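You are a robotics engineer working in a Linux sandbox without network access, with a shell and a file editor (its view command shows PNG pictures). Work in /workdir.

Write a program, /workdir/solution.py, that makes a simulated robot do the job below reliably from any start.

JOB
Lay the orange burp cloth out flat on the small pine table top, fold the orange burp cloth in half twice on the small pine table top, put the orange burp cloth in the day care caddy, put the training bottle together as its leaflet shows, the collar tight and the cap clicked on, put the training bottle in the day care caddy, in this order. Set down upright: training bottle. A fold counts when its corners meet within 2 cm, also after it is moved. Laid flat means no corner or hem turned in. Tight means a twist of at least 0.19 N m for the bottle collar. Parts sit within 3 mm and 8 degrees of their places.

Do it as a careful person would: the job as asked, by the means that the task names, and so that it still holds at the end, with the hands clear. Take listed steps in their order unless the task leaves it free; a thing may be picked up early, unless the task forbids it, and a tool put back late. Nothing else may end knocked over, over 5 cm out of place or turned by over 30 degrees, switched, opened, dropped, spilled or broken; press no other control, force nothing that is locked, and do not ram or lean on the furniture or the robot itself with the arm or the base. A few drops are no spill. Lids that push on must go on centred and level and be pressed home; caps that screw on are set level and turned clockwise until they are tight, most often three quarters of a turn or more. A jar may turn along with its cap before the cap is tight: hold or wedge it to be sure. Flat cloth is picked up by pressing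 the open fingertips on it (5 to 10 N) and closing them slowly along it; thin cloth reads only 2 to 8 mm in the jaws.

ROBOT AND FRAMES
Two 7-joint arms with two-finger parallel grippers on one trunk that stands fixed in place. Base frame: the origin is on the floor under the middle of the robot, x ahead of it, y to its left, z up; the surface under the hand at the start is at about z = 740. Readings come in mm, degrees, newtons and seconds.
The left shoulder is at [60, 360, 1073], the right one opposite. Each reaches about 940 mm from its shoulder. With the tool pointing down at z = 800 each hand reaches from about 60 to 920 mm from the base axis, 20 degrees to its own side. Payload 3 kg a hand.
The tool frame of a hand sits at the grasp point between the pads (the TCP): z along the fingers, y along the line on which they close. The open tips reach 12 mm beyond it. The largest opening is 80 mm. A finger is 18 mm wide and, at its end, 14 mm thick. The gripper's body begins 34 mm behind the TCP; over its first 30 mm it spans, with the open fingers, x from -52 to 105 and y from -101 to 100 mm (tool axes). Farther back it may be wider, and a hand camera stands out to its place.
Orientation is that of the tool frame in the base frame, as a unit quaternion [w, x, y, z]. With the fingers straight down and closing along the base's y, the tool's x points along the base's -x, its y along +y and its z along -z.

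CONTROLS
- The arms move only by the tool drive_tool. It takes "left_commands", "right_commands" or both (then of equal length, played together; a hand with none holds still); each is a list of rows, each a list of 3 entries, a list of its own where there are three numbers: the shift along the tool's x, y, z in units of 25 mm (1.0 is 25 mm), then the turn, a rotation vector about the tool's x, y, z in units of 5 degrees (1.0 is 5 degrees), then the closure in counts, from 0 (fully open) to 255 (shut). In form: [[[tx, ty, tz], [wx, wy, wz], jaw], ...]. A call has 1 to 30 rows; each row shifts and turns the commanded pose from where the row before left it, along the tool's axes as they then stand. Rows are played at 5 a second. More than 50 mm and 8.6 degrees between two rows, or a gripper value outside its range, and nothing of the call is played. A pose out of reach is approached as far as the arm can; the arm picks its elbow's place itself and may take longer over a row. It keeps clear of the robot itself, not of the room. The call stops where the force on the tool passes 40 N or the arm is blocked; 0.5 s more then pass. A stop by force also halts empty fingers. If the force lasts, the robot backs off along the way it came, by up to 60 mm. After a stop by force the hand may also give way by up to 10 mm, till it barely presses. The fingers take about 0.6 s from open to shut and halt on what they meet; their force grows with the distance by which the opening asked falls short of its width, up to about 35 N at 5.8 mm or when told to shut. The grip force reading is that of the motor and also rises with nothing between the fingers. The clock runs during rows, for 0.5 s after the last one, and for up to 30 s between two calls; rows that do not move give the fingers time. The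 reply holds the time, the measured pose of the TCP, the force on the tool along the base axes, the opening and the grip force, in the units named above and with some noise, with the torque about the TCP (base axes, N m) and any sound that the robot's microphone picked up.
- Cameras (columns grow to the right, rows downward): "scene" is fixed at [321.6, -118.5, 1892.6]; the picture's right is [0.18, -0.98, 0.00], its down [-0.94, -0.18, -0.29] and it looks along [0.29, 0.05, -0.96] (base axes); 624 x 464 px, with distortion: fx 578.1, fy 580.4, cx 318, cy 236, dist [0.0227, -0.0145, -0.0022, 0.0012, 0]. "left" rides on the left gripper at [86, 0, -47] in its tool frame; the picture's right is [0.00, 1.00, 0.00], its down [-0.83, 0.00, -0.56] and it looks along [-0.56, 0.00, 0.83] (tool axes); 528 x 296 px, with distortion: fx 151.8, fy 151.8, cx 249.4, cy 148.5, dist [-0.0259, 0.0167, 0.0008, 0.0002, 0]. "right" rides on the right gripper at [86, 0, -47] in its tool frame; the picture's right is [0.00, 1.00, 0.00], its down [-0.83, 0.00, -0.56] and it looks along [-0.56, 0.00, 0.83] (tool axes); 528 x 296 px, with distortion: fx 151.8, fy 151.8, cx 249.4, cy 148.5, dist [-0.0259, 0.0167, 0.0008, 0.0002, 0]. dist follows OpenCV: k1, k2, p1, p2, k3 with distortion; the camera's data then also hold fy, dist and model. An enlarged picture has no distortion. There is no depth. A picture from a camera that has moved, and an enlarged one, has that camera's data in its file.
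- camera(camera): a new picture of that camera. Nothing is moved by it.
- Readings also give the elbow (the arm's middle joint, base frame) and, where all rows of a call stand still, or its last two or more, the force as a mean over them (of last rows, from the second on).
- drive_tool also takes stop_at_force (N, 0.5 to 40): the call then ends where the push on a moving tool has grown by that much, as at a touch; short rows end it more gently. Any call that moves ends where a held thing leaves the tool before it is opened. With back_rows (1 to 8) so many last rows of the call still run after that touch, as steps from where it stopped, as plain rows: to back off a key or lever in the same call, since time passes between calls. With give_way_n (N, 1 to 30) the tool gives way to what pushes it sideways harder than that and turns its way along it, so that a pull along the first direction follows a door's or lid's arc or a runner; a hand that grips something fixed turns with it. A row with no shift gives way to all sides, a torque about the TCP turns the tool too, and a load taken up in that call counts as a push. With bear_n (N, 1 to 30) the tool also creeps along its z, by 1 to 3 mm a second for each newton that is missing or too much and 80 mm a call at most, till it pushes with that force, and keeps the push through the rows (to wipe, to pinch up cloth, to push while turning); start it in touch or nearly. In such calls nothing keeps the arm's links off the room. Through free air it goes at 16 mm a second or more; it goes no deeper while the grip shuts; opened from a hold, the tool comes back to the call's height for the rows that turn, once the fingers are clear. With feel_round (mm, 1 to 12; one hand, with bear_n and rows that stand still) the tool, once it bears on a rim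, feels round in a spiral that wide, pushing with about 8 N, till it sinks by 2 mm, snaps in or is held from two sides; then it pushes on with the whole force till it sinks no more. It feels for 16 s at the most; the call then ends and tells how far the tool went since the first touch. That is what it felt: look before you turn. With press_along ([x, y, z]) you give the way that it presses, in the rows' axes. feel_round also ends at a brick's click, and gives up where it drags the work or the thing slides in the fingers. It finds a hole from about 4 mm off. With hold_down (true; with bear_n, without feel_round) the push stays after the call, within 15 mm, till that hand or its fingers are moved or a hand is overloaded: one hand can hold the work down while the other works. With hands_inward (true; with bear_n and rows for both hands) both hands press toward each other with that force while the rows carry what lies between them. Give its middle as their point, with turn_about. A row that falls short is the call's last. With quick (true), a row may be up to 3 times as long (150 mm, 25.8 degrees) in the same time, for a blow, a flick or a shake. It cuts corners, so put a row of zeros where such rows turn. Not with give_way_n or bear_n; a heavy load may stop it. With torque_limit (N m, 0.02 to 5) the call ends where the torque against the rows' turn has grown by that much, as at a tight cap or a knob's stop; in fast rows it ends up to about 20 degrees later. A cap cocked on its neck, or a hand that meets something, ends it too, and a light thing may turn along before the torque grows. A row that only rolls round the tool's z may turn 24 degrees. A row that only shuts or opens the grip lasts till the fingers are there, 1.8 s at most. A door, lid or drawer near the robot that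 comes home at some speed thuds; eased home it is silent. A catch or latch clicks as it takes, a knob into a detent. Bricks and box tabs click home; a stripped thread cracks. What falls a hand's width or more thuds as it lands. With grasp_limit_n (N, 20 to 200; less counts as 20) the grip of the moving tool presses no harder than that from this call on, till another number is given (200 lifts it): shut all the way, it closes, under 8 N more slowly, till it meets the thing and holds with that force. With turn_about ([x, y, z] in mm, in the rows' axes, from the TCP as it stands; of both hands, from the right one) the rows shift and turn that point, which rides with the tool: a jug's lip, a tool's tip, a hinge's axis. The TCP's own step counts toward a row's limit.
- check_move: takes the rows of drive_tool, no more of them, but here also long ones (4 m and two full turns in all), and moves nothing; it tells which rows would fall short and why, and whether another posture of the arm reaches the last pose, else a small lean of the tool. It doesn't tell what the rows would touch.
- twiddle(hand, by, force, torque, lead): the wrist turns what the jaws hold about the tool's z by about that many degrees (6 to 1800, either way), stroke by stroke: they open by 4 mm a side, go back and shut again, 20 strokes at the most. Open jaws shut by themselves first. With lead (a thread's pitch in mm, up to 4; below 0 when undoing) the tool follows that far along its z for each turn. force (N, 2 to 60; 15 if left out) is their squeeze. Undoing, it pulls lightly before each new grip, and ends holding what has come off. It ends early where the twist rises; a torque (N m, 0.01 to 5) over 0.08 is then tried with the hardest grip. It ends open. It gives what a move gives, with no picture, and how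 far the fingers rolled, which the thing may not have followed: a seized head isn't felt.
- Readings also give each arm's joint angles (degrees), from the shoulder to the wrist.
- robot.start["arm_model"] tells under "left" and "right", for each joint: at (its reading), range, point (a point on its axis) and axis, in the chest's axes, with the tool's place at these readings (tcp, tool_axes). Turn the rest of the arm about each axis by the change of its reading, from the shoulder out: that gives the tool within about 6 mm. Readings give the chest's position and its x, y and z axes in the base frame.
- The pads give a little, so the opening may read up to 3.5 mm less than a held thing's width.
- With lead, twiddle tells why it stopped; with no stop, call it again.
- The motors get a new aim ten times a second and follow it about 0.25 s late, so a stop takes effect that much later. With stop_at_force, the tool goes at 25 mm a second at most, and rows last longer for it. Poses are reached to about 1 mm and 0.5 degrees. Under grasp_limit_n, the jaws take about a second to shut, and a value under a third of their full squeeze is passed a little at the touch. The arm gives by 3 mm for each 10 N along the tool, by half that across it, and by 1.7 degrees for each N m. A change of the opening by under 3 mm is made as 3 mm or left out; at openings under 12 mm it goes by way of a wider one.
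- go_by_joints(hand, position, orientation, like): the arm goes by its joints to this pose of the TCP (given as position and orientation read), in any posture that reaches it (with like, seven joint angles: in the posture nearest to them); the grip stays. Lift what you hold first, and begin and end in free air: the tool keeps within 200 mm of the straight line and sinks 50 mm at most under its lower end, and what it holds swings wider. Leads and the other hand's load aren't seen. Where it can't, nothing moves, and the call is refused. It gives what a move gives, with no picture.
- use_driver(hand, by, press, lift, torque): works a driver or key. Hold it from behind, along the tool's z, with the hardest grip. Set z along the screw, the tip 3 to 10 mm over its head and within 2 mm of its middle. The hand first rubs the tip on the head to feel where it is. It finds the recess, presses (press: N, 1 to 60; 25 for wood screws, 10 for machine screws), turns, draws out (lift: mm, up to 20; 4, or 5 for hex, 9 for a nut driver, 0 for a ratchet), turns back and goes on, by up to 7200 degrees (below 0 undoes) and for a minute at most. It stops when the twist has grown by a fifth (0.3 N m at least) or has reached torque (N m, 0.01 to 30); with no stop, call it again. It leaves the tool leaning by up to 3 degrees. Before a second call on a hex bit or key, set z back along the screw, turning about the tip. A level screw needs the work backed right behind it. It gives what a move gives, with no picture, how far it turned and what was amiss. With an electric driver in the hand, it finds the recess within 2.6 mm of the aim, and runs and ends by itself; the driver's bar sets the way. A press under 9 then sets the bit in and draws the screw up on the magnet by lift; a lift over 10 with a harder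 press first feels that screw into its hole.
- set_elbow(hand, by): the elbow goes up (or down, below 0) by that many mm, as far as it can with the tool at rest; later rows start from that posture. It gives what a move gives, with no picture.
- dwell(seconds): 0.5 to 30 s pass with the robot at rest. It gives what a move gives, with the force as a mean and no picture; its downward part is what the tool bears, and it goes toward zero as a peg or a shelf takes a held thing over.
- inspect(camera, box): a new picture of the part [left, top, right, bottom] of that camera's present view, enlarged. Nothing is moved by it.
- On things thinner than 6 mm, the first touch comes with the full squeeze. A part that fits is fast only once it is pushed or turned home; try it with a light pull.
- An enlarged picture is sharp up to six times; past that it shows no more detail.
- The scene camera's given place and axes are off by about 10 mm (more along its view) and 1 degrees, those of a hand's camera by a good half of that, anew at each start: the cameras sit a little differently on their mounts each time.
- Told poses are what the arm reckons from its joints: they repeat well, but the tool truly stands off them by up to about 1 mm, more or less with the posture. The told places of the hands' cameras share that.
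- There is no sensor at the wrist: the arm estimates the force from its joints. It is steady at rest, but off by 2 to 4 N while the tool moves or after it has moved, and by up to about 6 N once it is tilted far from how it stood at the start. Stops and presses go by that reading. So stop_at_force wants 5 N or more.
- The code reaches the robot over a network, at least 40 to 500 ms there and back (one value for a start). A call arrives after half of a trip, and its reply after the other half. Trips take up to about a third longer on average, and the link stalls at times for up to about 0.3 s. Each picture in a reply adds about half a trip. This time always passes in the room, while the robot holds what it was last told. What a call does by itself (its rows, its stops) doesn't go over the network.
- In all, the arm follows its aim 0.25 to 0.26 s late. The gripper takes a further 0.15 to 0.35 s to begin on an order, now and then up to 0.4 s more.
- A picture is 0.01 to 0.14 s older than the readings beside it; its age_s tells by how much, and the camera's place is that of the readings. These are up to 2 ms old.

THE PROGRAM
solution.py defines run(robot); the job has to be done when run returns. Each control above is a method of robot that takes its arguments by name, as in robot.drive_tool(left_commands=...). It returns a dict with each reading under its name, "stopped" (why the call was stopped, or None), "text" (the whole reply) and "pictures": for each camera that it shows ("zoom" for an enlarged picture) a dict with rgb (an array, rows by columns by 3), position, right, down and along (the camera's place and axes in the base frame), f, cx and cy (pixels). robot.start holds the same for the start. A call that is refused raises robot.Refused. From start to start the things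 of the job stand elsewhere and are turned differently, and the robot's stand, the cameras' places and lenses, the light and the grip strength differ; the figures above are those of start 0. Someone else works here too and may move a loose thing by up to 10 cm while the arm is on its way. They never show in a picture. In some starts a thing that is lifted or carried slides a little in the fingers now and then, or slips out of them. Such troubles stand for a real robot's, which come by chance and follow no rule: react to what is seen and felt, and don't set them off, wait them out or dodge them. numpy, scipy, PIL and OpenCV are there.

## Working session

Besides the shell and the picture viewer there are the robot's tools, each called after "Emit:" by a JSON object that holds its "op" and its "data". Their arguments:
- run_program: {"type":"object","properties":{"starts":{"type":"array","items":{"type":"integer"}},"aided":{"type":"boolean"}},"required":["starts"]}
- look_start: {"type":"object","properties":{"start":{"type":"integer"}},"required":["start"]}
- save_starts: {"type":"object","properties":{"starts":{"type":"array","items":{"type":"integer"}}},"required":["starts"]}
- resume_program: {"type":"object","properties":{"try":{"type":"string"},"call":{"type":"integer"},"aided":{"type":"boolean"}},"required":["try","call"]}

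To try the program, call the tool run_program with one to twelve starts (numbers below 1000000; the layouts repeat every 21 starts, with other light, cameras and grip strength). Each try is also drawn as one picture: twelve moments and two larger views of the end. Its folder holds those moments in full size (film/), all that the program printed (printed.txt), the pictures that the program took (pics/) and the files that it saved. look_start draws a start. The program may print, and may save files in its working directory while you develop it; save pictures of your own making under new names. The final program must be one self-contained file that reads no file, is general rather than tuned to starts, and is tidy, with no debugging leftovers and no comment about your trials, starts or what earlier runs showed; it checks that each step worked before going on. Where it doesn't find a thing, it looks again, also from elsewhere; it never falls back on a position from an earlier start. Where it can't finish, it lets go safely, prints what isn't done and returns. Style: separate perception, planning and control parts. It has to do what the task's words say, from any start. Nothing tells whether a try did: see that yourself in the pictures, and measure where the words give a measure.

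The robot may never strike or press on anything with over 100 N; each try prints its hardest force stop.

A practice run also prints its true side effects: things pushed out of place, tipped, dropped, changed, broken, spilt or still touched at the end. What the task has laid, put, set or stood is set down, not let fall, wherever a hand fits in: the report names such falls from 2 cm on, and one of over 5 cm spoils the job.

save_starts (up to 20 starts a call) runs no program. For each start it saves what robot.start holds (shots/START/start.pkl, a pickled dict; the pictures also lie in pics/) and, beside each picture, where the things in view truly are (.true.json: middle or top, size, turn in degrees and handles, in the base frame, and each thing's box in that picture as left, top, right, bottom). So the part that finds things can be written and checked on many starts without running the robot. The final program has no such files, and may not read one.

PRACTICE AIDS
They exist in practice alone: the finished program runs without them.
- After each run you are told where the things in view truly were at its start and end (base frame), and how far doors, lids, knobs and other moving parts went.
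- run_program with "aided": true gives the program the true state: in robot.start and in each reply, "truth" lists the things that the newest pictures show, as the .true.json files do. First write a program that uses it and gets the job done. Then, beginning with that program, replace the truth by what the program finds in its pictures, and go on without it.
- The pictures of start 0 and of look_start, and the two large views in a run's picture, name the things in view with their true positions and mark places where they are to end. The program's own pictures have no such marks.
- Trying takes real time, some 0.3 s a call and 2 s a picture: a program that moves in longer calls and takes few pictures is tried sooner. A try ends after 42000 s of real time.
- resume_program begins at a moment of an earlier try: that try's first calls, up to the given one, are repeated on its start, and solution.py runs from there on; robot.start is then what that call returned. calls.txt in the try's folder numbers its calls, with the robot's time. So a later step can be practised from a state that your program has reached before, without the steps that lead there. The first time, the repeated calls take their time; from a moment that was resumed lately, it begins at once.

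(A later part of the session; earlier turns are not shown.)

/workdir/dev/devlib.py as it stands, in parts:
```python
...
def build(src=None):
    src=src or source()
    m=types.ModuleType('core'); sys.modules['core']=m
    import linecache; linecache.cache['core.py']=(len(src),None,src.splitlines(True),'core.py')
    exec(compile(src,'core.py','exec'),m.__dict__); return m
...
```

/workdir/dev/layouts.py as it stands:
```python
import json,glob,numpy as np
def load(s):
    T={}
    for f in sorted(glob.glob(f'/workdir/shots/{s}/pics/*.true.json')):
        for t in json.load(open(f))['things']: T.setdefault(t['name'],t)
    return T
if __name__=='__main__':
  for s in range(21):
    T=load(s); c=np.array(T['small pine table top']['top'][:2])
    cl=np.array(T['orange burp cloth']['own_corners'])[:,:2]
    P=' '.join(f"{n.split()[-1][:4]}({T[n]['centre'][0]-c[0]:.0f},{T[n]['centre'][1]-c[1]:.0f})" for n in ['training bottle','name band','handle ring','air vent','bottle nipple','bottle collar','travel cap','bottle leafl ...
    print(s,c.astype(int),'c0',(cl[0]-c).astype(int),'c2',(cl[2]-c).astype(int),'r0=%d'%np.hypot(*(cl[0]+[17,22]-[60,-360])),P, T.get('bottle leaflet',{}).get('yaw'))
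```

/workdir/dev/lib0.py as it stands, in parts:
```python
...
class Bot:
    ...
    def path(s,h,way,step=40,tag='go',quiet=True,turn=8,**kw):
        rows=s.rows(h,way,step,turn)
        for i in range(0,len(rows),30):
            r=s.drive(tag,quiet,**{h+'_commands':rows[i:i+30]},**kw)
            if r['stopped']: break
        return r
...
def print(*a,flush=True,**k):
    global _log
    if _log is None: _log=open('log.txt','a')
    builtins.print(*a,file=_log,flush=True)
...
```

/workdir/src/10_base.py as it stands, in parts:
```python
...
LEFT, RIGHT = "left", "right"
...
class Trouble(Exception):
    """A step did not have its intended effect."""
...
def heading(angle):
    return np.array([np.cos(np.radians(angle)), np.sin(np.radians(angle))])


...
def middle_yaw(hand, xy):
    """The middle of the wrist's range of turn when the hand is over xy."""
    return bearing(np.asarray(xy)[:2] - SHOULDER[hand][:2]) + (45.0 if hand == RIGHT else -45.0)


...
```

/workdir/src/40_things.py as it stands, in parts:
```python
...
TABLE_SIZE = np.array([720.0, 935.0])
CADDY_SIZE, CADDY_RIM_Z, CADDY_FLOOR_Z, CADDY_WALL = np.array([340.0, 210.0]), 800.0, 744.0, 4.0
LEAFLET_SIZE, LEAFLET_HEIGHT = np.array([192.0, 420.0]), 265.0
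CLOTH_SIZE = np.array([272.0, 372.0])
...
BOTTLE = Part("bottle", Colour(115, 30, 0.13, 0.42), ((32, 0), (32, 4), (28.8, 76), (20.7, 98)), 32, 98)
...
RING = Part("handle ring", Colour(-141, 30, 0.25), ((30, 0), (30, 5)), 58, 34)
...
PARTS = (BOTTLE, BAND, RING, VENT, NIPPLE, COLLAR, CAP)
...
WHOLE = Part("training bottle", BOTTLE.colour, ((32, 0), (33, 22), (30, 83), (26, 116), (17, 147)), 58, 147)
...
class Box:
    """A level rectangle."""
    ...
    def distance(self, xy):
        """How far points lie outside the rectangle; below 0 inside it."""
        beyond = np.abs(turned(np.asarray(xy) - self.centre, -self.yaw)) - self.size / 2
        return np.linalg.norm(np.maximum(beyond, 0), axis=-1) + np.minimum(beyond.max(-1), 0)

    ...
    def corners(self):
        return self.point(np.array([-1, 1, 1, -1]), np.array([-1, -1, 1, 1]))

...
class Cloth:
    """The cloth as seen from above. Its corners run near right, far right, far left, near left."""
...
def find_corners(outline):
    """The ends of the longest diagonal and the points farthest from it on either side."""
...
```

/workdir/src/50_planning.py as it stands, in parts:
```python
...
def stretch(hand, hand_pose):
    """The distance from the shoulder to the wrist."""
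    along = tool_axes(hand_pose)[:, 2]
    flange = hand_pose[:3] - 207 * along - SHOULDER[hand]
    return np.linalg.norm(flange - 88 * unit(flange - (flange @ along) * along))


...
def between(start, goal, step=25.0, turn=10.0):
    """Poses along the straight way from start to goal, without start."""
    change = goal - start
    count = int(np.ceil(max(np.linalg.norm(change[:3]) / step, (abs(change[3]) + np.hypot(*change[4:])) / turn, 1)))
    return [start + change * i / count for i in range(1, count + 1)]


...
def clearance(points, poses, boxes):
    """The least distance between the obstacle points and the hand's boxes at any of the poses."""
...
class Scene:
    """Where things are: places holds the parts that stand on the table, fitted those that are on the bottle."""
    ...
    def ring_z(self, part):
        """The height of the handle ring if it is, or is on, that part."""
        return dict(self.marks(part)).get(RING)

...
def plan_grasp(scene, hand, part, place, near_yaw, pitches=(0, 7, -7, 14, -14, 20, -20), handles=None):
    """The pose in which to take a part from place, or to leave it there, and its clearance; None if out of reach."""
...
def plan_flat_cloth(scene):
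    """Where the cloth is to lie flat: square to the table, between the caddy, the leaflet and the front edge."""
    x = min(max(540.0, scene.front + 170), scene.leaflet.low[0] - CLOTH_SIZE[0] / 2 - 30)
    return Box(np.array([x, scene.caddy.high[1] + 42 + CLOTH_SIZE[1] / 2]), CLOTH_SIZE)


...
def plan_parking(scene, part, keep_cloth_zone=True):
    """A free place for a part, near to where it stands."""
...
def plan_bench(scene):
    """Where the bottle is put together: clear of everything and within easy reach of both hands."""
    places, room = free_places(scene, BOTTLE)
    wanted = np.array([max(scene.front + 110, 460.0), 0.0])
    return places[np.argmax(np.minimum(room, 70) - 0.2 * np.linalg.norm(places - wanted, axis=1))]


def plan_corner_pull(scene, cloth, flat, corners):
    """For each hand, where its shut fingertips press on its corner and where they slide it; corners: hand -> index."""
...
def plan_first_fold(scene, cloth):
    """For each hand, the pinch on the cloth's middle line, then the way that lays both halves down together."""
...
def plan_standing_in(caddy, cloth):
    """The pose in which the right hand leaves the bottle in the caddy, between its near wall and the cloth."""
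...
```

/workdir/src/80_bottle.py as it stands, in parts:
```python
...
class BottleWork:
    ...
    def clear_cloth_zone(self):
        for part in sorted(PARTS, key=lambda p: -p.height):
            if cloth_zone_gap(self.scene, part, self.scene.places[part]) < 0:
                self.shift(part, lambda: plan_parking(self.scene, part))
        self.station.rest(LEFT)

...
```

```bash
cd /workdir; python dev/layouts.py; cat dev/devlib.py | head -70; python - <<'E'
import sys; sys.path.insert(0,'dev')
from layouts import load
T=load(13)
for k,v in T.items(): print(k, {a:b for a,b in v.items() if a not in('box','name')})
E
```

```text
0 [710 -82] c0 [-269  -92] c2 [-90 121] r0=449 bott(-122,200) band(30,204) ring(-252,254) vent(-292,421) nipp(-143,378) coll(-51,315) cap(119,361) None
1 [760 -82] c0 [-201  -93] c2 [12 85] r0=555 bott(-116,205) band(61,293) ring(-320,378) vent(-204,269) nipp(-296,258) coll(-199,381) cap(-48,379) leaf(193,6) -96.0
2 [810 -32] c0 [-198  -82] c2 [-42 149] r0=628 bott(-79,316) band(-31,206) ring(-312,304) vent(-124,419) nipp(12,324) coll(-175,208) cap(-265,442) None
3 [ 710 -133] c0 [-182 -126] c2 [-24 102] r0=500 bott(46,453) band(-17,195) ring(-288,238) vent(-169,392) nipp(-131,186) coll(-102,296) cap(-9,350) None
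4 [760 -32] c0 [-205 -128] c2 [-67 114] r0=558 bott(82,336) band(3,198) ring(-118,360) vent(-278,339) nipp(-320,197) coll(-102,202) cap(-14,364) None
5 [610 -82] c0 [-221 -112] c2 [-27  86] r0=393 bott(-121,375) band(7,151) ring(-264,280) vent(-262,403) nipp(-134,256) coll(88,372) cap(85,287) leaf(239,99) -88.0
6 [710 -83] c0 [-257 -127] c2 [-65  74] r0=444 bott(-72,381) band(49,293) ring(-255,255) vent(-233,400) nipp(-73,260) coll(32,460) cap(31,166) None
7 [710 -82] c0 [-248 -125] c2 [-84  99] r0=454 bott(-91,315) band(61,121) ring(-246,362) vent(-123,394) nipp(-268,238) coll(70,370) cap(-28,398) leaf(231,-31) -92.0
8 [ 810 -132] c0 [-172 -135] c2 [-5 86] r0=606 bott(-18,384) band(-94,241) ring(-302,291) vent(-257,413) nipp(-197,260) coll(-164,343) cap(5,264) None
9 [760 -33] c0 [-186 -132] c2 [-11  84] r0=573 bott(-109,252) band(20,266) ring(-276,330) vent(-217,216) nipp(-191,375) coll(-93,376) cap(102,401) leaf(193,-55) -101.0
10 [610 -83] c0 [-283  -78] c2 [-98 129] r0=359 bott(-180,229) band(-47,306) ring(-279,300) vent(-56,396) nipp(45,156) coll(-182,347) cap(190,273) None
11 [610 -82] c0 [-232 -129] c2 [-62  91] r0=376 bott(-286,457) band(5,166) ring(-290,307) vent(-196,349) nipp(-124,251) coll(-120,353) cap(20,337) leaf(203,-46) -88.0
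12 [ 710 -133] c0 [-217  -90] c2 [-31 117] r0=477 bott(-151,258) band(76,197) ring(-274,268) vent(-79,415) nipp(-206,370) coll(159,345) cap(-31,218) None
13 [710 -33] c0 [-258 -101] c2 [-49  84] r0=478 bott(-141,297) band(-58,188) ring(-252,338) vent(56,300) nipp(-217,208) coll(-110,401) cap(53,377) None
14 [710 -83] c0 [-174  -75] c2 [ 14 130] r0=541 bott(136,358) band(-146,225) ring(-253,343) vent(-167,302) nipp(-299,215) coll(18,201) cap(25,368) None
15 [760 -82] c0 [-255 -114] c2 [-51  76] r0=498 bott(-139,313) band(14,193) ring(-273,367) vent(-287,228) nipp(-152,230) coll(-124,405) cap(47,313) None
16 [710 -82] c0 [-242 -130] c2 [-50  72] r0=457 bott(-68,224) band(68,183) ring(-235,322) vent(-246,428) nipp(-234,227) coll(-120,351) cap(43,392) leaf(237,-36) -87.0
17 [710 -33] c0 [-193 -136] c2 [-27  88] r0=519 bott(-88,247) band(32,266) ring(-319,410) vent(-299,285) nipp(166,282) coll(-199,234) cap(-139,408) leaf(189,-38) -85.0
18 [610 -82] c0 [-292  -89] c2 [-101  113] r0=346 bott(-69,293) band(155,346) ring(-302,371) vent(-195,229) nipp(32,245) coll(-295,240) cap(183,248) leaf(184,-75) -96.0
19 [710 -82] c0 [-215  -65] c2 [-27 140] r0=509 bott(-182,272) band(-56,177) ring(-312,281) vent(-217,424) nipp(-87,291) coll(-102,380) cap(55,441) None
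20 [ 660 -132] c0 [-266 -110] c2 [-63  80] r0=377 bott(-130,246) band(-24,434) ring(-249,305) vent(-196,460) nipp(-125,355) coll(-20,325) cap(136,384) leaf(188,-54) -99.0
"""dev helpers: build the sources into a module, logging proxy"""
import glob,types,sys,pickle,os,builtins,time,json
import numpy as np
np.set_printoptions(precision=1,suppress=True,linewidth=220)
def source(): return ''.join(open(f).read() for f in sorted(glob.glob('/workdir/src/*.py')))
def build(src=None):
    src=src or source()
    m=types.ModuleType('core'); sys.modules['core']=m
    import linecache; linecache.cache['core.py']=(len(src),None,src.splitlines(True),'core.py')
    exec(compile(src,'core.py','exec'),m.__dict__); return m
class Proxy:
    def __init__(s,robot):
        s.r=robot; s.start=robot.start; s.Refused=robot.Refused; s.truth={}; s.n=0; s.last=robot.start; s.note(robot.start); s.f=open('calls.log','a')
    def note(s,r):
        for t in r.get('truth') or []: s.truth[t['name']]=t
    def __getattr__(s,name):
        fn=getattr(s.r,name)
        def call(**k):
            r=fn(**k); s.n+=1; s.note(r)
            if name!='check_move': s.last=r
            hs=[h for h in('left','right') if h+'_commands' in k and h+'_position' in r]
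            extra=[l[:130] for l in r['text'].split('\n') if not l.startswith(('left_','right_','time','chest','stops so far'))] if name=='drive_tool' else ''
            print(s.n,r.get('time'),name,{a:b for a,b in k.items() if not a.endswith('commands')} or '',*[f"{h[0]}[{len(k[h+'_commands'])}] {r[h+'_position']} F{r[h+'_force']} Tz{r[h+'_ft_torque'][2]} w{r[h+'_width']} g{r[h+'_grasp_force']} E{[int(v) for v in r[h+'_elbow']]}" for h in hs],extra or '',file=s.f,flush=True)
            return r
        return call
orange burp cloth {'centre': [556.0, -44.0, 751.0], 'corners': [[428.0, 133.0, 742.0], [452.0, -134.0, 744.0], [684.0, -219.0, 746.0], [661.0, 51.0, 741.0]], 'top_z': 777.0, 'own_corners': [[452.0, -134.0, 744.0], [684.0, -219.0, 746.0], [661.0, 51.0, 741.0], [428.0, 133.0, 742.0]], 'lies_open': 0.6}
small pine table top {'top': [710.0, -33.0, 740.0], 'size': [925.0, 710.0], 'yaw': 90.0}
day caddy {'top': [570.0, -345.0, 744.0], 'size': [202.0, 332.0], 'yaw': -90.0}
training bottle {'centre': [569.0, 264.0, 789.0], 'size': [64.0, 64.0, 98.0], 'yaw': -131.0, 'tilt': 0, 'foot_top_z': [740.0, 838.0]}
name band {'centre': [652.0, 155.0, 749.0], 'size': [65.0, 65.0, 18.0], 'yaw': -127.0, 'tilt': 0, 'foot_top_z': [740.0, 758.0]}
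handle ring {'centre': [458.0, 305.0, 757.0], 'size': [115.0, 60.0, 34.0], 'yaw': -78.0, 'tilt': 0, 'foot_top_z': [740.0, 774.0]}
air vent {'centre': [766.0, 267.0, 751.0], 'size': [41.0, 41.0, 22.0], 'yaw': -74.0, 'tilt': 0, 'foot_top_z': [740.0, 762.0]}
bottle nipple {'centre': [493.0, 175.0, 758.0], 'size': [41.0, 41.0, 37.0], 'yaw': -95.0, 'tilt': 0, 'foot_top_z': [740.0, 777.0]}
bottle collar {'centre': [600.0, 368.0, 752.0], 'size': [54.0, 54.0, 24.0], 'yaw': 12.0, 'tilt': 0, 'foot_top_z': [740.0, 764.0]}
travel cap {'centre': [763.0, 344.0, 761.0], 'size': [53.0, 53.0, 43.0], 'yaw': -23.0, 'tilt': 0, 'foot_top_z': [740.0, 783.0]}
lemon bar {'centre': [500.0, 532.0, 754.0], 'size': [42.0, 64.0, 20.0], 'yaw': -89.0, 'tilt': 0, 'foot_top_z': [744.0, 764.0]}
chocolate chip blondie {'centre': [610.0, 532.0, 754.0], 'size': [42.0, 64.0, 20.0], 'yaw': -93.0, 'tilt': 0, 'foot_top_z': [744.0, 764.0]}
day care caddy {'centre': [570.0, -345.0, 770.0], 'size': [210.0, 340.0, 60.0], 'yaw': -90.0, 'tilt': 0, 'foot_top_z': [740.0, 800.0]}
small baking sheet {'centre': [555.0, 570.0, 746.0], 'size': [170.0, 250.0, 12.0], 'yaw': -90.0, 'tilt': 0, 'foot_top_z': [740.0, 752.0]}
fudge brownie {'centre': [500.0, 608.0, 754.0], 'size': [42.0, 64.0, 20.0], 'yaw': -87.0, 'tilt': 0, 'foot_top_z': [744.0, 764.0]}
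raspberry bar {'centre': [610.0, 608.0, 754.0], 'size': [42.0, 64.0, 20.0], 'yaw': -91.0, 'tilt': 0, 'foot_top_z': [744.0, 764.0]}
```

```bash
cd /workdir; ls data | head; ls data | wc -l; grep -h "find_leaflet" runs/*/steps.log | head -3; for f in $(grep -l "find_leaflet" runs/*/steps.log); do s=$(echo $f | sed -E 's/.*start([0-9]+).*/\1/'); echo "$((s%21)) $(grep find_leaflet $f | head -1 | sed 's/.*->//')"; done | sort -n | uniq | awk '!s[$1]++'; cat dev/t_scene.py | head -40
```

```text
102.pkl
105.pkl
106.pkl
107.pkl
108.pkl
109.pkl
110.pkl
114.pkl
116.pkl
118.pkl
17
16 find_leaflet (.) Box[710.3 -83.9][720. 935.]0.0 -> Box[920.8 -24.1][192. 420.]-2.1
16 find_leaflet (.) Box[609.8 -83. ][720. 935.]0.0 -> Box[ 814.3 -134.6][192. 420.]2.6
16 find_leaflet (.) Box[710.9 -33.5][720. 935.]0.0 -> Box[902. -67.][192. 420.]4.5
0  Box[920.8 -24.1][192. 420.]-2.1
2  Box[991.3 -43.7][192. 420.]8.6
8  Box[ 999.5 -159.9][192. 420.]-4.1
11  Box[ 814.3 -134.6][192. 420.]2.6
13  Box[940.9  46.7][192. 420.]-3.8
17  Box[902. -67.][192. 420.]4.5
18  Box[ 795.3 -149.2][192. 420.]-5.8
from devlib import *; from sheet import *; import layouts
K=build(); globals().update({k:v for k,v in K.__dict__.items() if not k.startswith('__')})
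NM=dict(zip(PARTS,['training bottle','name band','handle ring','air vent','bottle nipple','bottle collar','travel cap']))
M=pickle.load(open('/workdir/data/mounts.pk','rb'))
for s in STARTS:
    D=data(s); T=D['truth']; V={k:View(p,*M[s,p['hand']]) for k,p in D['pics'].items()}; t=time.time()
    cal=[V[f'cal{i}{h}'] for i in range(4) for h in (LEFT,RIGHT)]
    tb=find_table(cal); t1=time.time(); cd=find_caddy([V['caddy']],tb); t2=time.time(); lf=find_leaflet([V['cal2left'],V['cal2right'],V['caddy']],tb); t3=time.time()
    L=T.get('bottle leaflet')
    print(s,'table',tb.centre-T['small pine table top']['top'][:2],'caddy',cd and (cd.centre-T['day care caddy']['centre'][:2],round(cd.yaw,1)),'leaf',lf and ((lf.centre-L['centre'][:2],round(lf.yaw-L['yaw']-90)) if L else (lf.centre-tb.centre,round(lf.yaw))),end=' ')
    o=[]
    for p in PARTS:
        xy,q=find_part([V['partsz0'],V['partsz1'],V['parts0'],V['parts1']],p,tb.low+[10,400],tb.high+[-80,10]); o.append('%.0f/%.2f'%(np.linalg.norm(xy-T[NM[p]]['centre'][:2]),q))
    print(*o,'h',wrap(find_handles(V['handle ring'],np.array(T['handle ring']['centre'][:2]))-T['handle ring']['yaw'],0,180),'t',np.diff([t,t1,t2,t3,time.time()]))
```

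```bash
cd /workdir; cat > dev/t_plan.py <<'E'
"""offline planning test on the layouts (and shuffled ones)"""
from devlib import *; import layouts
K=build(); globals().update({k:v for k,v in K.__dict__.items() if not k.startswith('__')})
NM=dict(zip(PARTS,['training bottle','name band','handle ring','air vent','bottle nipple','bottle collar','travel cap']))
LEAF={0:(920.8,-24.1,-2.1),2:(991.3,-43.7,8.6),8:(999.5,-159.9,-4.1),13:(940.9,46.7,-3.8)}
def scene_of(s,rng=None):
    T=layouts.load(s); c=np.array(T['small pine table top']['top'][:2]); L=T.get('bottle leaflet')
    lf=Box(np.array(L['centre'][:2]),LEAFLET_SIZE,L['yaw']+90) if L else Box(np.array(LEAF[s][:2]),LEAFLET_SIZE,LEAF[s][2]) if s in LEAF else Box(c+[200,20],LEAFLET_SIZE,0)
    sc=Scene(Box(c,TABLE_SIZE),Box(np.array(T['day care caddy']['centre'][:2]),CADDY_SIZE,T['day care caddy']['yaw']+90),lf,{p:np.array(T[NM[p]]['centre'][:2]) for p in PARTS},handles=T['handle ring']['yaw'])
    C=np.array(T['orange burp cloth']['own_corners'])[:,:2]
    if rng is not None:
        T2=layouts.load(rng.integers(21)); c2=np.array(T2['small pine table top']['top'][:2])
        for _ in range(100):
            sc.places={p:np.array(T2[NM[p]]['centre'][:2])-c2+c+rng.normal(0,8,2) for p in PARTS}
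            if min(lf.distance(v)-p.span for p,v in sc.places.items())>10: break
            T2=layouts.load(rng.integers(21)); c2=np.array(T2['small pine table top']['top'][:2])
        sc.handles=rng.uniform(0,180)
    return sc,C
def grasp(sc,part,place,pitches=(0,7,-7,14,-14,20,-20)):
    p=plan_grasp(sc,LEFT,part,place,-90,pitches,sc.handles if sc.ring_z(part) else None)
    if p is None or p[1]<1: raise Trouble(f'{part.name} unreachable {p and p[1]} at {place}')
    return p
def shift(sc,part,choose,out):
    g=grasp(sc,part,sc.places[part]); pitch=g[0][4:]@heading(g[0][3]); to=choose()
    p=plan_grasp(sc,LEFT,part,to,g[0][3],[pitch])
    if p is None: raise Trouble(f'{part.name} no set-down pitch {pitch} at {to}')
    out.append('%s p%d r%d/%d'%(part.name.split()[-1],pitch,min(g[1],99),min(p[1],99)))
    if part is RING: sc.handles+=p[0][3]-g[0][3]
    sc.places[part]=to
class Sim(BottleWork):
    def __init__(s,sc,out): s.scene=sc; s.out=out; s.station=types.SimpleNamespace(rest=lambda *a:0)
    def shift(s,part,choose): shift(s.scene,part,choose,s.out)
def trial(sc,C,out):
    Sim(sc,out).clear_cloth_zone()
    flat=plan_flat_cloth(sc)
    cl=Cloth(C,0,Box(C.mean(0),CLOTH_SIZE),find_corners(C))
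    for pair in({RIGHT:0,LEFT:2},{RIGHT:1,LEFT:3}):
        w=plan_corner_pull(sc,cl,flat,pair); out.append('in'+'/'.join('%d'%np.linalg.norm(w[h][0][:2]-cl.corners[i]) for h,i in pair.items()))
    w=plan_first_fold(sc,Cloth(flat.corners,0,flat,flat.corners)); out.append('lean%d/%d'%(abs(w[LEFT][0][5]),abs(w[RIGHT][0][5])))
    shift(sc,BOTTLE,lambda:plan_bench(sc),out); out.append('bench%s'%sc.places[BOTTLE].round())
    for part in PARTS[1:]:
        p=plan_grasp(sc,LEFT,part,sc.places[part],0.0,[0])
        if p is None: shift(sc,part,lambda:plan_parking(sc,part,False),out)
        g=grasp(sc,part,sc.places[part],[0])
        if g[1]<6: out.append('%s tight %.0f'%(part.name,g[1]))
        del sc.places[part]; sc.fitted+=(part,)
    sc.places[WHOLE]=sc.places.pop(BOTTLE)
    fc=Box(sc.caddy.centre+[40,16],np.array([186,136.]))
    r=plan_standing_in(sc.caddy,Cloth(fc.corners,0,fc,fc.corners))
    p=plan_grasp(sc,RIGHT,WHOLE,sc.places[WHOLE],90,[r[4]],sc.handles); out.append('pack p%d %s'%(r[4],p and int(min(99,p[1]))))
if __name__=='__main__':
    N=int(sys.argv[1]) if len(sys.argv)>1 else 0; bad=0
    for i in range(N or 21):
        sc,C=scene_of(i%21,np.random.default_rng(i) if N else None); out=[]
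        try: trial(sc,C,out); ok=1
        except Trouble as e: out.append('!!! '+str(e)); bad+=1; ok=0
        if not(N and ok): print(i,sc.table.centre.astype(int),*out,flush=True)
    print('bad',bad)
E
cd dev; time python t_plan.py
```

```text
0 [710 -82] bottle p0 r95/78 ring p0 r42/29 in27/28 in27/27 lean0/16 bottle p0 r78/99 bench[455.   0.] pack p0 99
1 [760 -82] bottle p0 r82/57 in28/48 in28/28 lean0/16 bottle p0 r57/99 bench[505.   0.] pack p0 99
2 [810 -32] bottle p0 r59/76 collar p0 r26/27 band p0 r25/26 in27/27 !!! there is no room for the right hand at the cloth
3 [ 710 -133] nipple p0 r38/27 ring p0 r56/61 band p0 r31/21 in28/28 in28/28 lean0/16 bottle p0 r30/99 bench[465. -20.] pack p0 99
4 [760 -32] nipple p0 r50/45 collar p0 r29/32 in28/28 in27/27 lean0/16 bottle p0 r51/99 bench[505.   0.] pack p0 99
5 [610 -82] ring p0 r25/25 band p0 r26/23 in28/28 in27/27 lean0/16 bottle p0 r91/99 bench[455.   0.] pack p7 99
6 [710 -83] ring p0 r30/25 in28/28 in28/27 lean0/16 bottle p0 r88/99 bench[455.  -0.] pack p0 99
7 [710 -82] !!! there is no room to set the bottle aside
8 [ 810 -132] band p0 r29/23 !!! there is no room for the left hand at the cloth
9 [760 -33] bottle p0 r79/58 vent p0 r27/27 in27/27 in28/28 lean0/16 bottle p0 r58/99 bench[505.  -0.] cap p6 r26/26 pack p0 99
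10 [610 -83] bottle p0 r63/89 nipple p0 r29/39 in28/28 in27/28 lean0/16 bottle p0 r90/99 bench[455.  -0.] !!! cap unreachable 0.0 at [800. 190.]
11 [610 -82] band p0 r26/27 in27/28 in28/28 !!! there is no room for the left hand at the cloth
12 [ 710 -133] bottle p0 r50/71 cap p0 r26/50 ring p0 r24/53 in28/27 in27/28 lean0/16 bottle p0 r71/99 bench[465. -20.] band p-7 r9/28 collar p-20 r38/27 pack p0 99
13 [710 -33] !!! there is no room to set the bottle aside
14 [710 -83] nipple p0 r35/28 band p0 r26/30 in28/28 in27/28 lean0/16 bottle p-7 r60/99 bench[455.  -0.] pack p0 99
15 [760 -82] bottle p0 r81/75 nipple p0 r50/46 vent p0 r27/27 in28/28 in28/28 lean0/16 bottle p0 r75/99 bench[505.   0.] pack p0 99
16 [710 -82] bottle p0 r88/75 nipple p0 r33/33 in27/27 in27/27 lean0/16 bottle p0 r75/99 bench[455.   0.] pack p0 99
17 [710 -33] bottle p0 r69/78 collar p0 r34/27 in28/28 in27/28 lean0/16 bottle p0 r78/99 bench[455.  -0.] nipple p-20 r41/59 pack p0 99
18 [610 -82] bottle p0 r75/97 collar p0 r27/20 vent p0 r60/35 in27/27 in27/28 lean0/16 bottle p0 r93/99 bench[455.   0.] ring p13 r30/30 pack p7 99
19 [710 -82] bottle p0 r63/69 ring p0 r27/25 band p0 r27/25 in28/28 in28/28 lean0/16 bottle p0 r70/99 bench[455.   0.] pack p0 99
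20 [ 660 -132] !!! there is no room to set the bottle aside
bad 7
real	0m3.717s
user	0m3.709s
sys	0m0.105s
```

```bash
cd /workdir/dev; cat > /tmp/dbg.py <<'E'
import sys; sys.path.insert(0,'/workdir/dev')
from t_plan import *
import t_plan
orig=K.first_clear
def fc(hand,ways,points,boxes):
    ways=list(ways)
    try: return orig(hand,ways,points,boxes)
    except Trouble:
        for way in ways[:12]:
            track=[way[0], *(p for a, b in zip(way, way[1:]) for p in between(a, b))]
            cl=[clearance(points,[p],boxes) for p in track]; i=np.argmin(cl)
            j=np.argmin([clearance(points[k:k+1],[track[i]],boxes) for k in range(len(points))])
            print(hand,way[0],'stretch',[int(stretch(hand,p)) for p in way],'yawoff',int(way[0][3]-middle_yaw(hand,way[0])),'clear %.1f'%cl[i],track[i][:3],points[j])
        raise
K.first_clear=fc
for s in map(int,sys.argv[1:]):
    sc,C=scene_of(s); print(s,sc.caddy,{p.name:v for p,v in sc.places.items()})
    try: trial(sc,C,[])
    except Trouble as e: print(e)
E
python /tmp/dbg.py 2 8 11 | cut -c1-200
```

```text
2 Box(centre=array([ 670., -345.]), size=array([340., 210.]), yaw=0.0) {'bottle': array([731., 284.]), 'name band': array([779., 174.]), 'handle ring': array([498., 272.]), 'air vent': array([686., 38
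right [ 836.4 -120.2  753.    90.     0.     0. ] stretch [733, 626] yawoff 27 clear 0.0 [ 836.4 -120.2  753. ] [ 929.6 -149.6  793. ]
right [ 836.4 -120.2  753.    45.     0.     0. ] stretch [733, 626] yawoff -17 clear 0.0 [ 797.6 -142.3  753. ] [ 747.3 -240.   800. ]
right [ 836.4 -120.2  753.     0.     0.     0. ] stretch [733, 626] yawoff -62 clear 0.0 [ 797.6 -142.3  753. ] [ 778.2 -240.   800. ]
right [ 836.4 -120.2  753.   135.     0.     0. ] stretch [733, 626] yawoff 72 clear 0.0 [ 836.4 -120.2  753. ] [ 932.5 -168.4  793. ]
right [ 836.4 -120.2  754.2   90.     0.     8. ] stretch [741, 633] yawoff 27 clear 0.0 [ 836.4 -120.2  754.2] [ 926.8 -130.7  793. ]
right [ 836.4 -120.2  754.2   45.     0.     8. ] stretch [741, 633] yawoff -17 clear 0.0 [ 758.9 -164.4  754.2] [ 685.5 -240.   800. ]
right [ 836.4 -120.2  754.2    0.     0.     8. ] stretch [741, 633] yawoff -62 clear 0.0 [ 758.9 -164.4  754.2] [ 731.8 -240.   800. ]
right [ 836.4 -120.2  754.2  135.     0.     8. ] stretch [741, 633] yawoff 72 clear 0.0 [ 836.4 -120.2  754.2] [ 929.6 -149.6  793. ]
right [ 836.4 -120.2  755.4   90.     0.    16. ] stretch [751, 643] yawoff 27 clear 0.0 [ 836.4 -120.2  755.4] [ 923.9 -111.8  793. ]
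right [ 836.4 -120.2  755.4   45.     0.    16. ] stretch [751, 643] yawoff -17 clear 8.9 [ 739.5 -175.4  755.4] [ 670. -240.  800.]
right [ 836.4 -120.2  755.4    0.     0.    16. ] stretch [751, 643] yawoff -62 clear 8.9 [ 739.5 -175.4  755.4] [ 716.4 -240.   800. ]
right [ 836.4 -120.2  755.4  135.     0.    16. ] stretch [751, 643] yawoff 72 clear 0.0 [ 836.4 -120.2  755.4] [915.4 -55.2 793. ]
there is no room for the right hand at the cloth
8 Box(centre=array([ 670., -445.]), size=array([340., 210.]), yaw=0.0) {'bottle': array([792., 252.]), 'name band': array([716., 109.]), 'handle ring': array([508., 159.]), 'air vent': array([553., 28
left [788.1 -68.3 753.  -90.    0.    0. ] stretch [765, 667] yawoff -14 clear 4.2 [755.7  11.5 753. ] [802.  121.1 783. ]
left [788.1 -68.3 753.  -45.    0.    0. ] stretch [765, 667] yawoff 30 clear 4.0 [739.5  51.4 753. ] [798. 132. 783.]
left [788.1 -68.3 753.    0.    0.    0. ] stretch [765, 667] yawoff 75 clear 16.6 [739.5  51.4 753. ] [720.7  98.3 758. ]
left [ 788.1  -68.3  753.  -135.     0.     0. ] stretch [765, 667] yawoff -59 clear 4.0 [747.6  31.4 753. ] [798. 132. 783.]
left [788.1 -68.3 754.2 -90.    0.   -8. ] stretch [779, 679] yawoff -14 clear 19.7 [747.6  31.4 754.2] [799.  126.2 783. ]
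left [788.1 -68.3 754.2 -45.    0.   -8. ] stretch [779, 679] yawoff 30 clear 14.4 [739.5  51.4 754.2] [812.  115.3 783. ]
left [788.1 -68.3 754.2   0.    0.   -8. ] stretch [779, 679] yawoff 75 clear 21.1 [739.5  51.4 754.2] [720.7  98.3 758. ]
left [ 788.1  -68.3  754.2 -135.     0.    -8. ] stretch [779, 679] yawoff -59 clear 14.4 [739.5  51.4 754.2] [812.  115.3 783. ]
left [788.1 -68.3 755.4 -90.    0.  -16. ] stretch [795, 692] yawoff -14 clear 30.7 [788.1 -68.3 755.4] [ 916.1 -115.6  766.5]
left [788.1 -68.3 755.4 -45.    0.  -16. ] stretch [795, 692] yawoff 30 clear 25.1 [739.5  51.4 755.4] [812.  115.3 783. ]
left [788.1 -68.3 755.4   0.    0.  -16. ] stretch [795, 692] yawoff 75 clear 26.5 [739.5  51.4 755.4] [720.7  98.3 758. ]
left [ 788.1  -68.3  755.4 -135.     0.   -16. ] stretch [795, 692] yawoff -59 clear 25.1 [739.5  51.4 755.4] [812.  115.3 783. ]
there is no room for the left hand at the cloth
11 Box(centre=array([ 470., -395.]), size=array([340., 210.]), yaw=0.0) {'bottle': array([324., 375.]), 'name band': array([615.,  84.]), 'handle ring': array([320., 225.]), 'air vent': array([414., 2
left [536. 108. 753. -90.   0.   0.] stretch [464, 451, 340, 340, 381, 484, 523, 548] yawoff -17 clear 1.5 [636. 108. 772.] [738.5  79.5 819.5]
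left [536.  108.  754.2 -90.   -0.   -8. ] stretch [477, 465, 359, 358, 397, 497, 535, 560] yawoff -17 clear 1.5 [636.  108.  773.2] [738.5  79.5 819.5]
left [536.  108.  755.4 -90.   -0.  -16. ] stretch [491, 481, 378, 377, 415, 511, 548, 573] yawoff -17 clear 1.5 [636.  108.  774.4] [738.5  79.5 819.5]
left [536.  108.  756.3 -90.   -0.  -22. ] stretch [504, 493, 394, 393, 429, 523, 559, 584] yawoff -17 clear 1.5 [636.  108.  775.3] [738.5  79.5 819.5]
left [536. 100. 753. -90.   0.   0.] stretch [468, 454, 345, 344, 386, 488, 526, 552] yawoff -16 clear 1.5 [636. 100. 772.] [738.5  79.5 819.5]
left [536.  100.  754.2 -90.   -0.   -8. ] stretch [481, 469, 364, 363, 402, 500, 538, 563] yawoff -16 clear 1.5 [636.  100.  773.2] [738.5  79.5 819.5]
left [536.  100.  755.4 -90.   -0.  -16. ] stretch [496, 485, 384, 383, 420, 515, 552, 577] yawoff -16 clear 1.5 [636.  100.  774.4] [738.5  79.5 819.5]
left [536.  100.  756.3 -90.   -0.  -22. ] stretch [508, 498, 399, 398, 435, 527, 563, 588] yawoff -16 clear 1.5 [636.  100.  775.3] [738.5  79.5 819.5]
left [536.  92. 753. -90.   0.   0.] stretch [471, 458, 350, 349, 390, 491, 530, 555] yawoff -15 clear 1.5 [636.  92. 772.] [738.5  79.5 819.5]
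left [536.   92.  754.2 -90.   -0.   -8. ] stretch [485, 473, 369, 368, 407, 504, 542, 567] yawoff -15 clear 1.5 [636.   92.  773.2] [738.5  79.5 819.5]
left [536.   92.  755.4 -90.   -0.  -16. ] stretch [500, 490, 389, 388, 425, 519, 556, 580] yawoff -15 clear 1.5 [636.   92.  774.4] [738.5  79.5 819.5]
left [536.   92.  756.3 -90.   -0.  -22. ] stretch [513, 503, 405, 404, 440, 532, 568, 592] yawoff -15 clear 1.5 [636.   92.  775.3] [738.5  79.5 819.5]
there is no room for the left hand at the cloth
```

```bash
cd /workdir; python - <<'E'
import sys; sys.path.insert(0,'/workdir/dev')
from ed import *
P='/workdir/src/50_planning.py'
import inspect,ed; print(inspect.getsource(ed))
E
```

```text
import re
def sub(f,a,b):
    f='/workdir/src/'+f if not f.startswith('/') else f
    s=open(f).read(); assert s.count(a)==1,(f,a[:60],s.count(a)); open(f,'w').write(s.replace(a,b))
def fn(f,name,new):
    """replace a whole def (method or function) by new text"""
    f='/workdir/src/'+f; L=open(f).read().split('\n')
    idx=[i for i,l in enumerate(L) if re.match(r'\s*def %s\('%name,l)]; assert len(idx)==1,(f,name,idx)
    i=idx[0]; ind=len(L[i])-len(L[i].lstrip()); j=i+1
    while j<len(L) and (not L[j].strip() or len(L[j])-len(L[j].lstrip())>ind): j+=1
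    while not L[j-1].strip(): j-=1
    if not new.strip():
        while j<len(L)-1 and not L[j].strip(): j+=1
        L[i:j]=[]
    else: L[i:j]=new.strip('\n').split('\n')
    open(f,'w').write('\n'.join(L))
```

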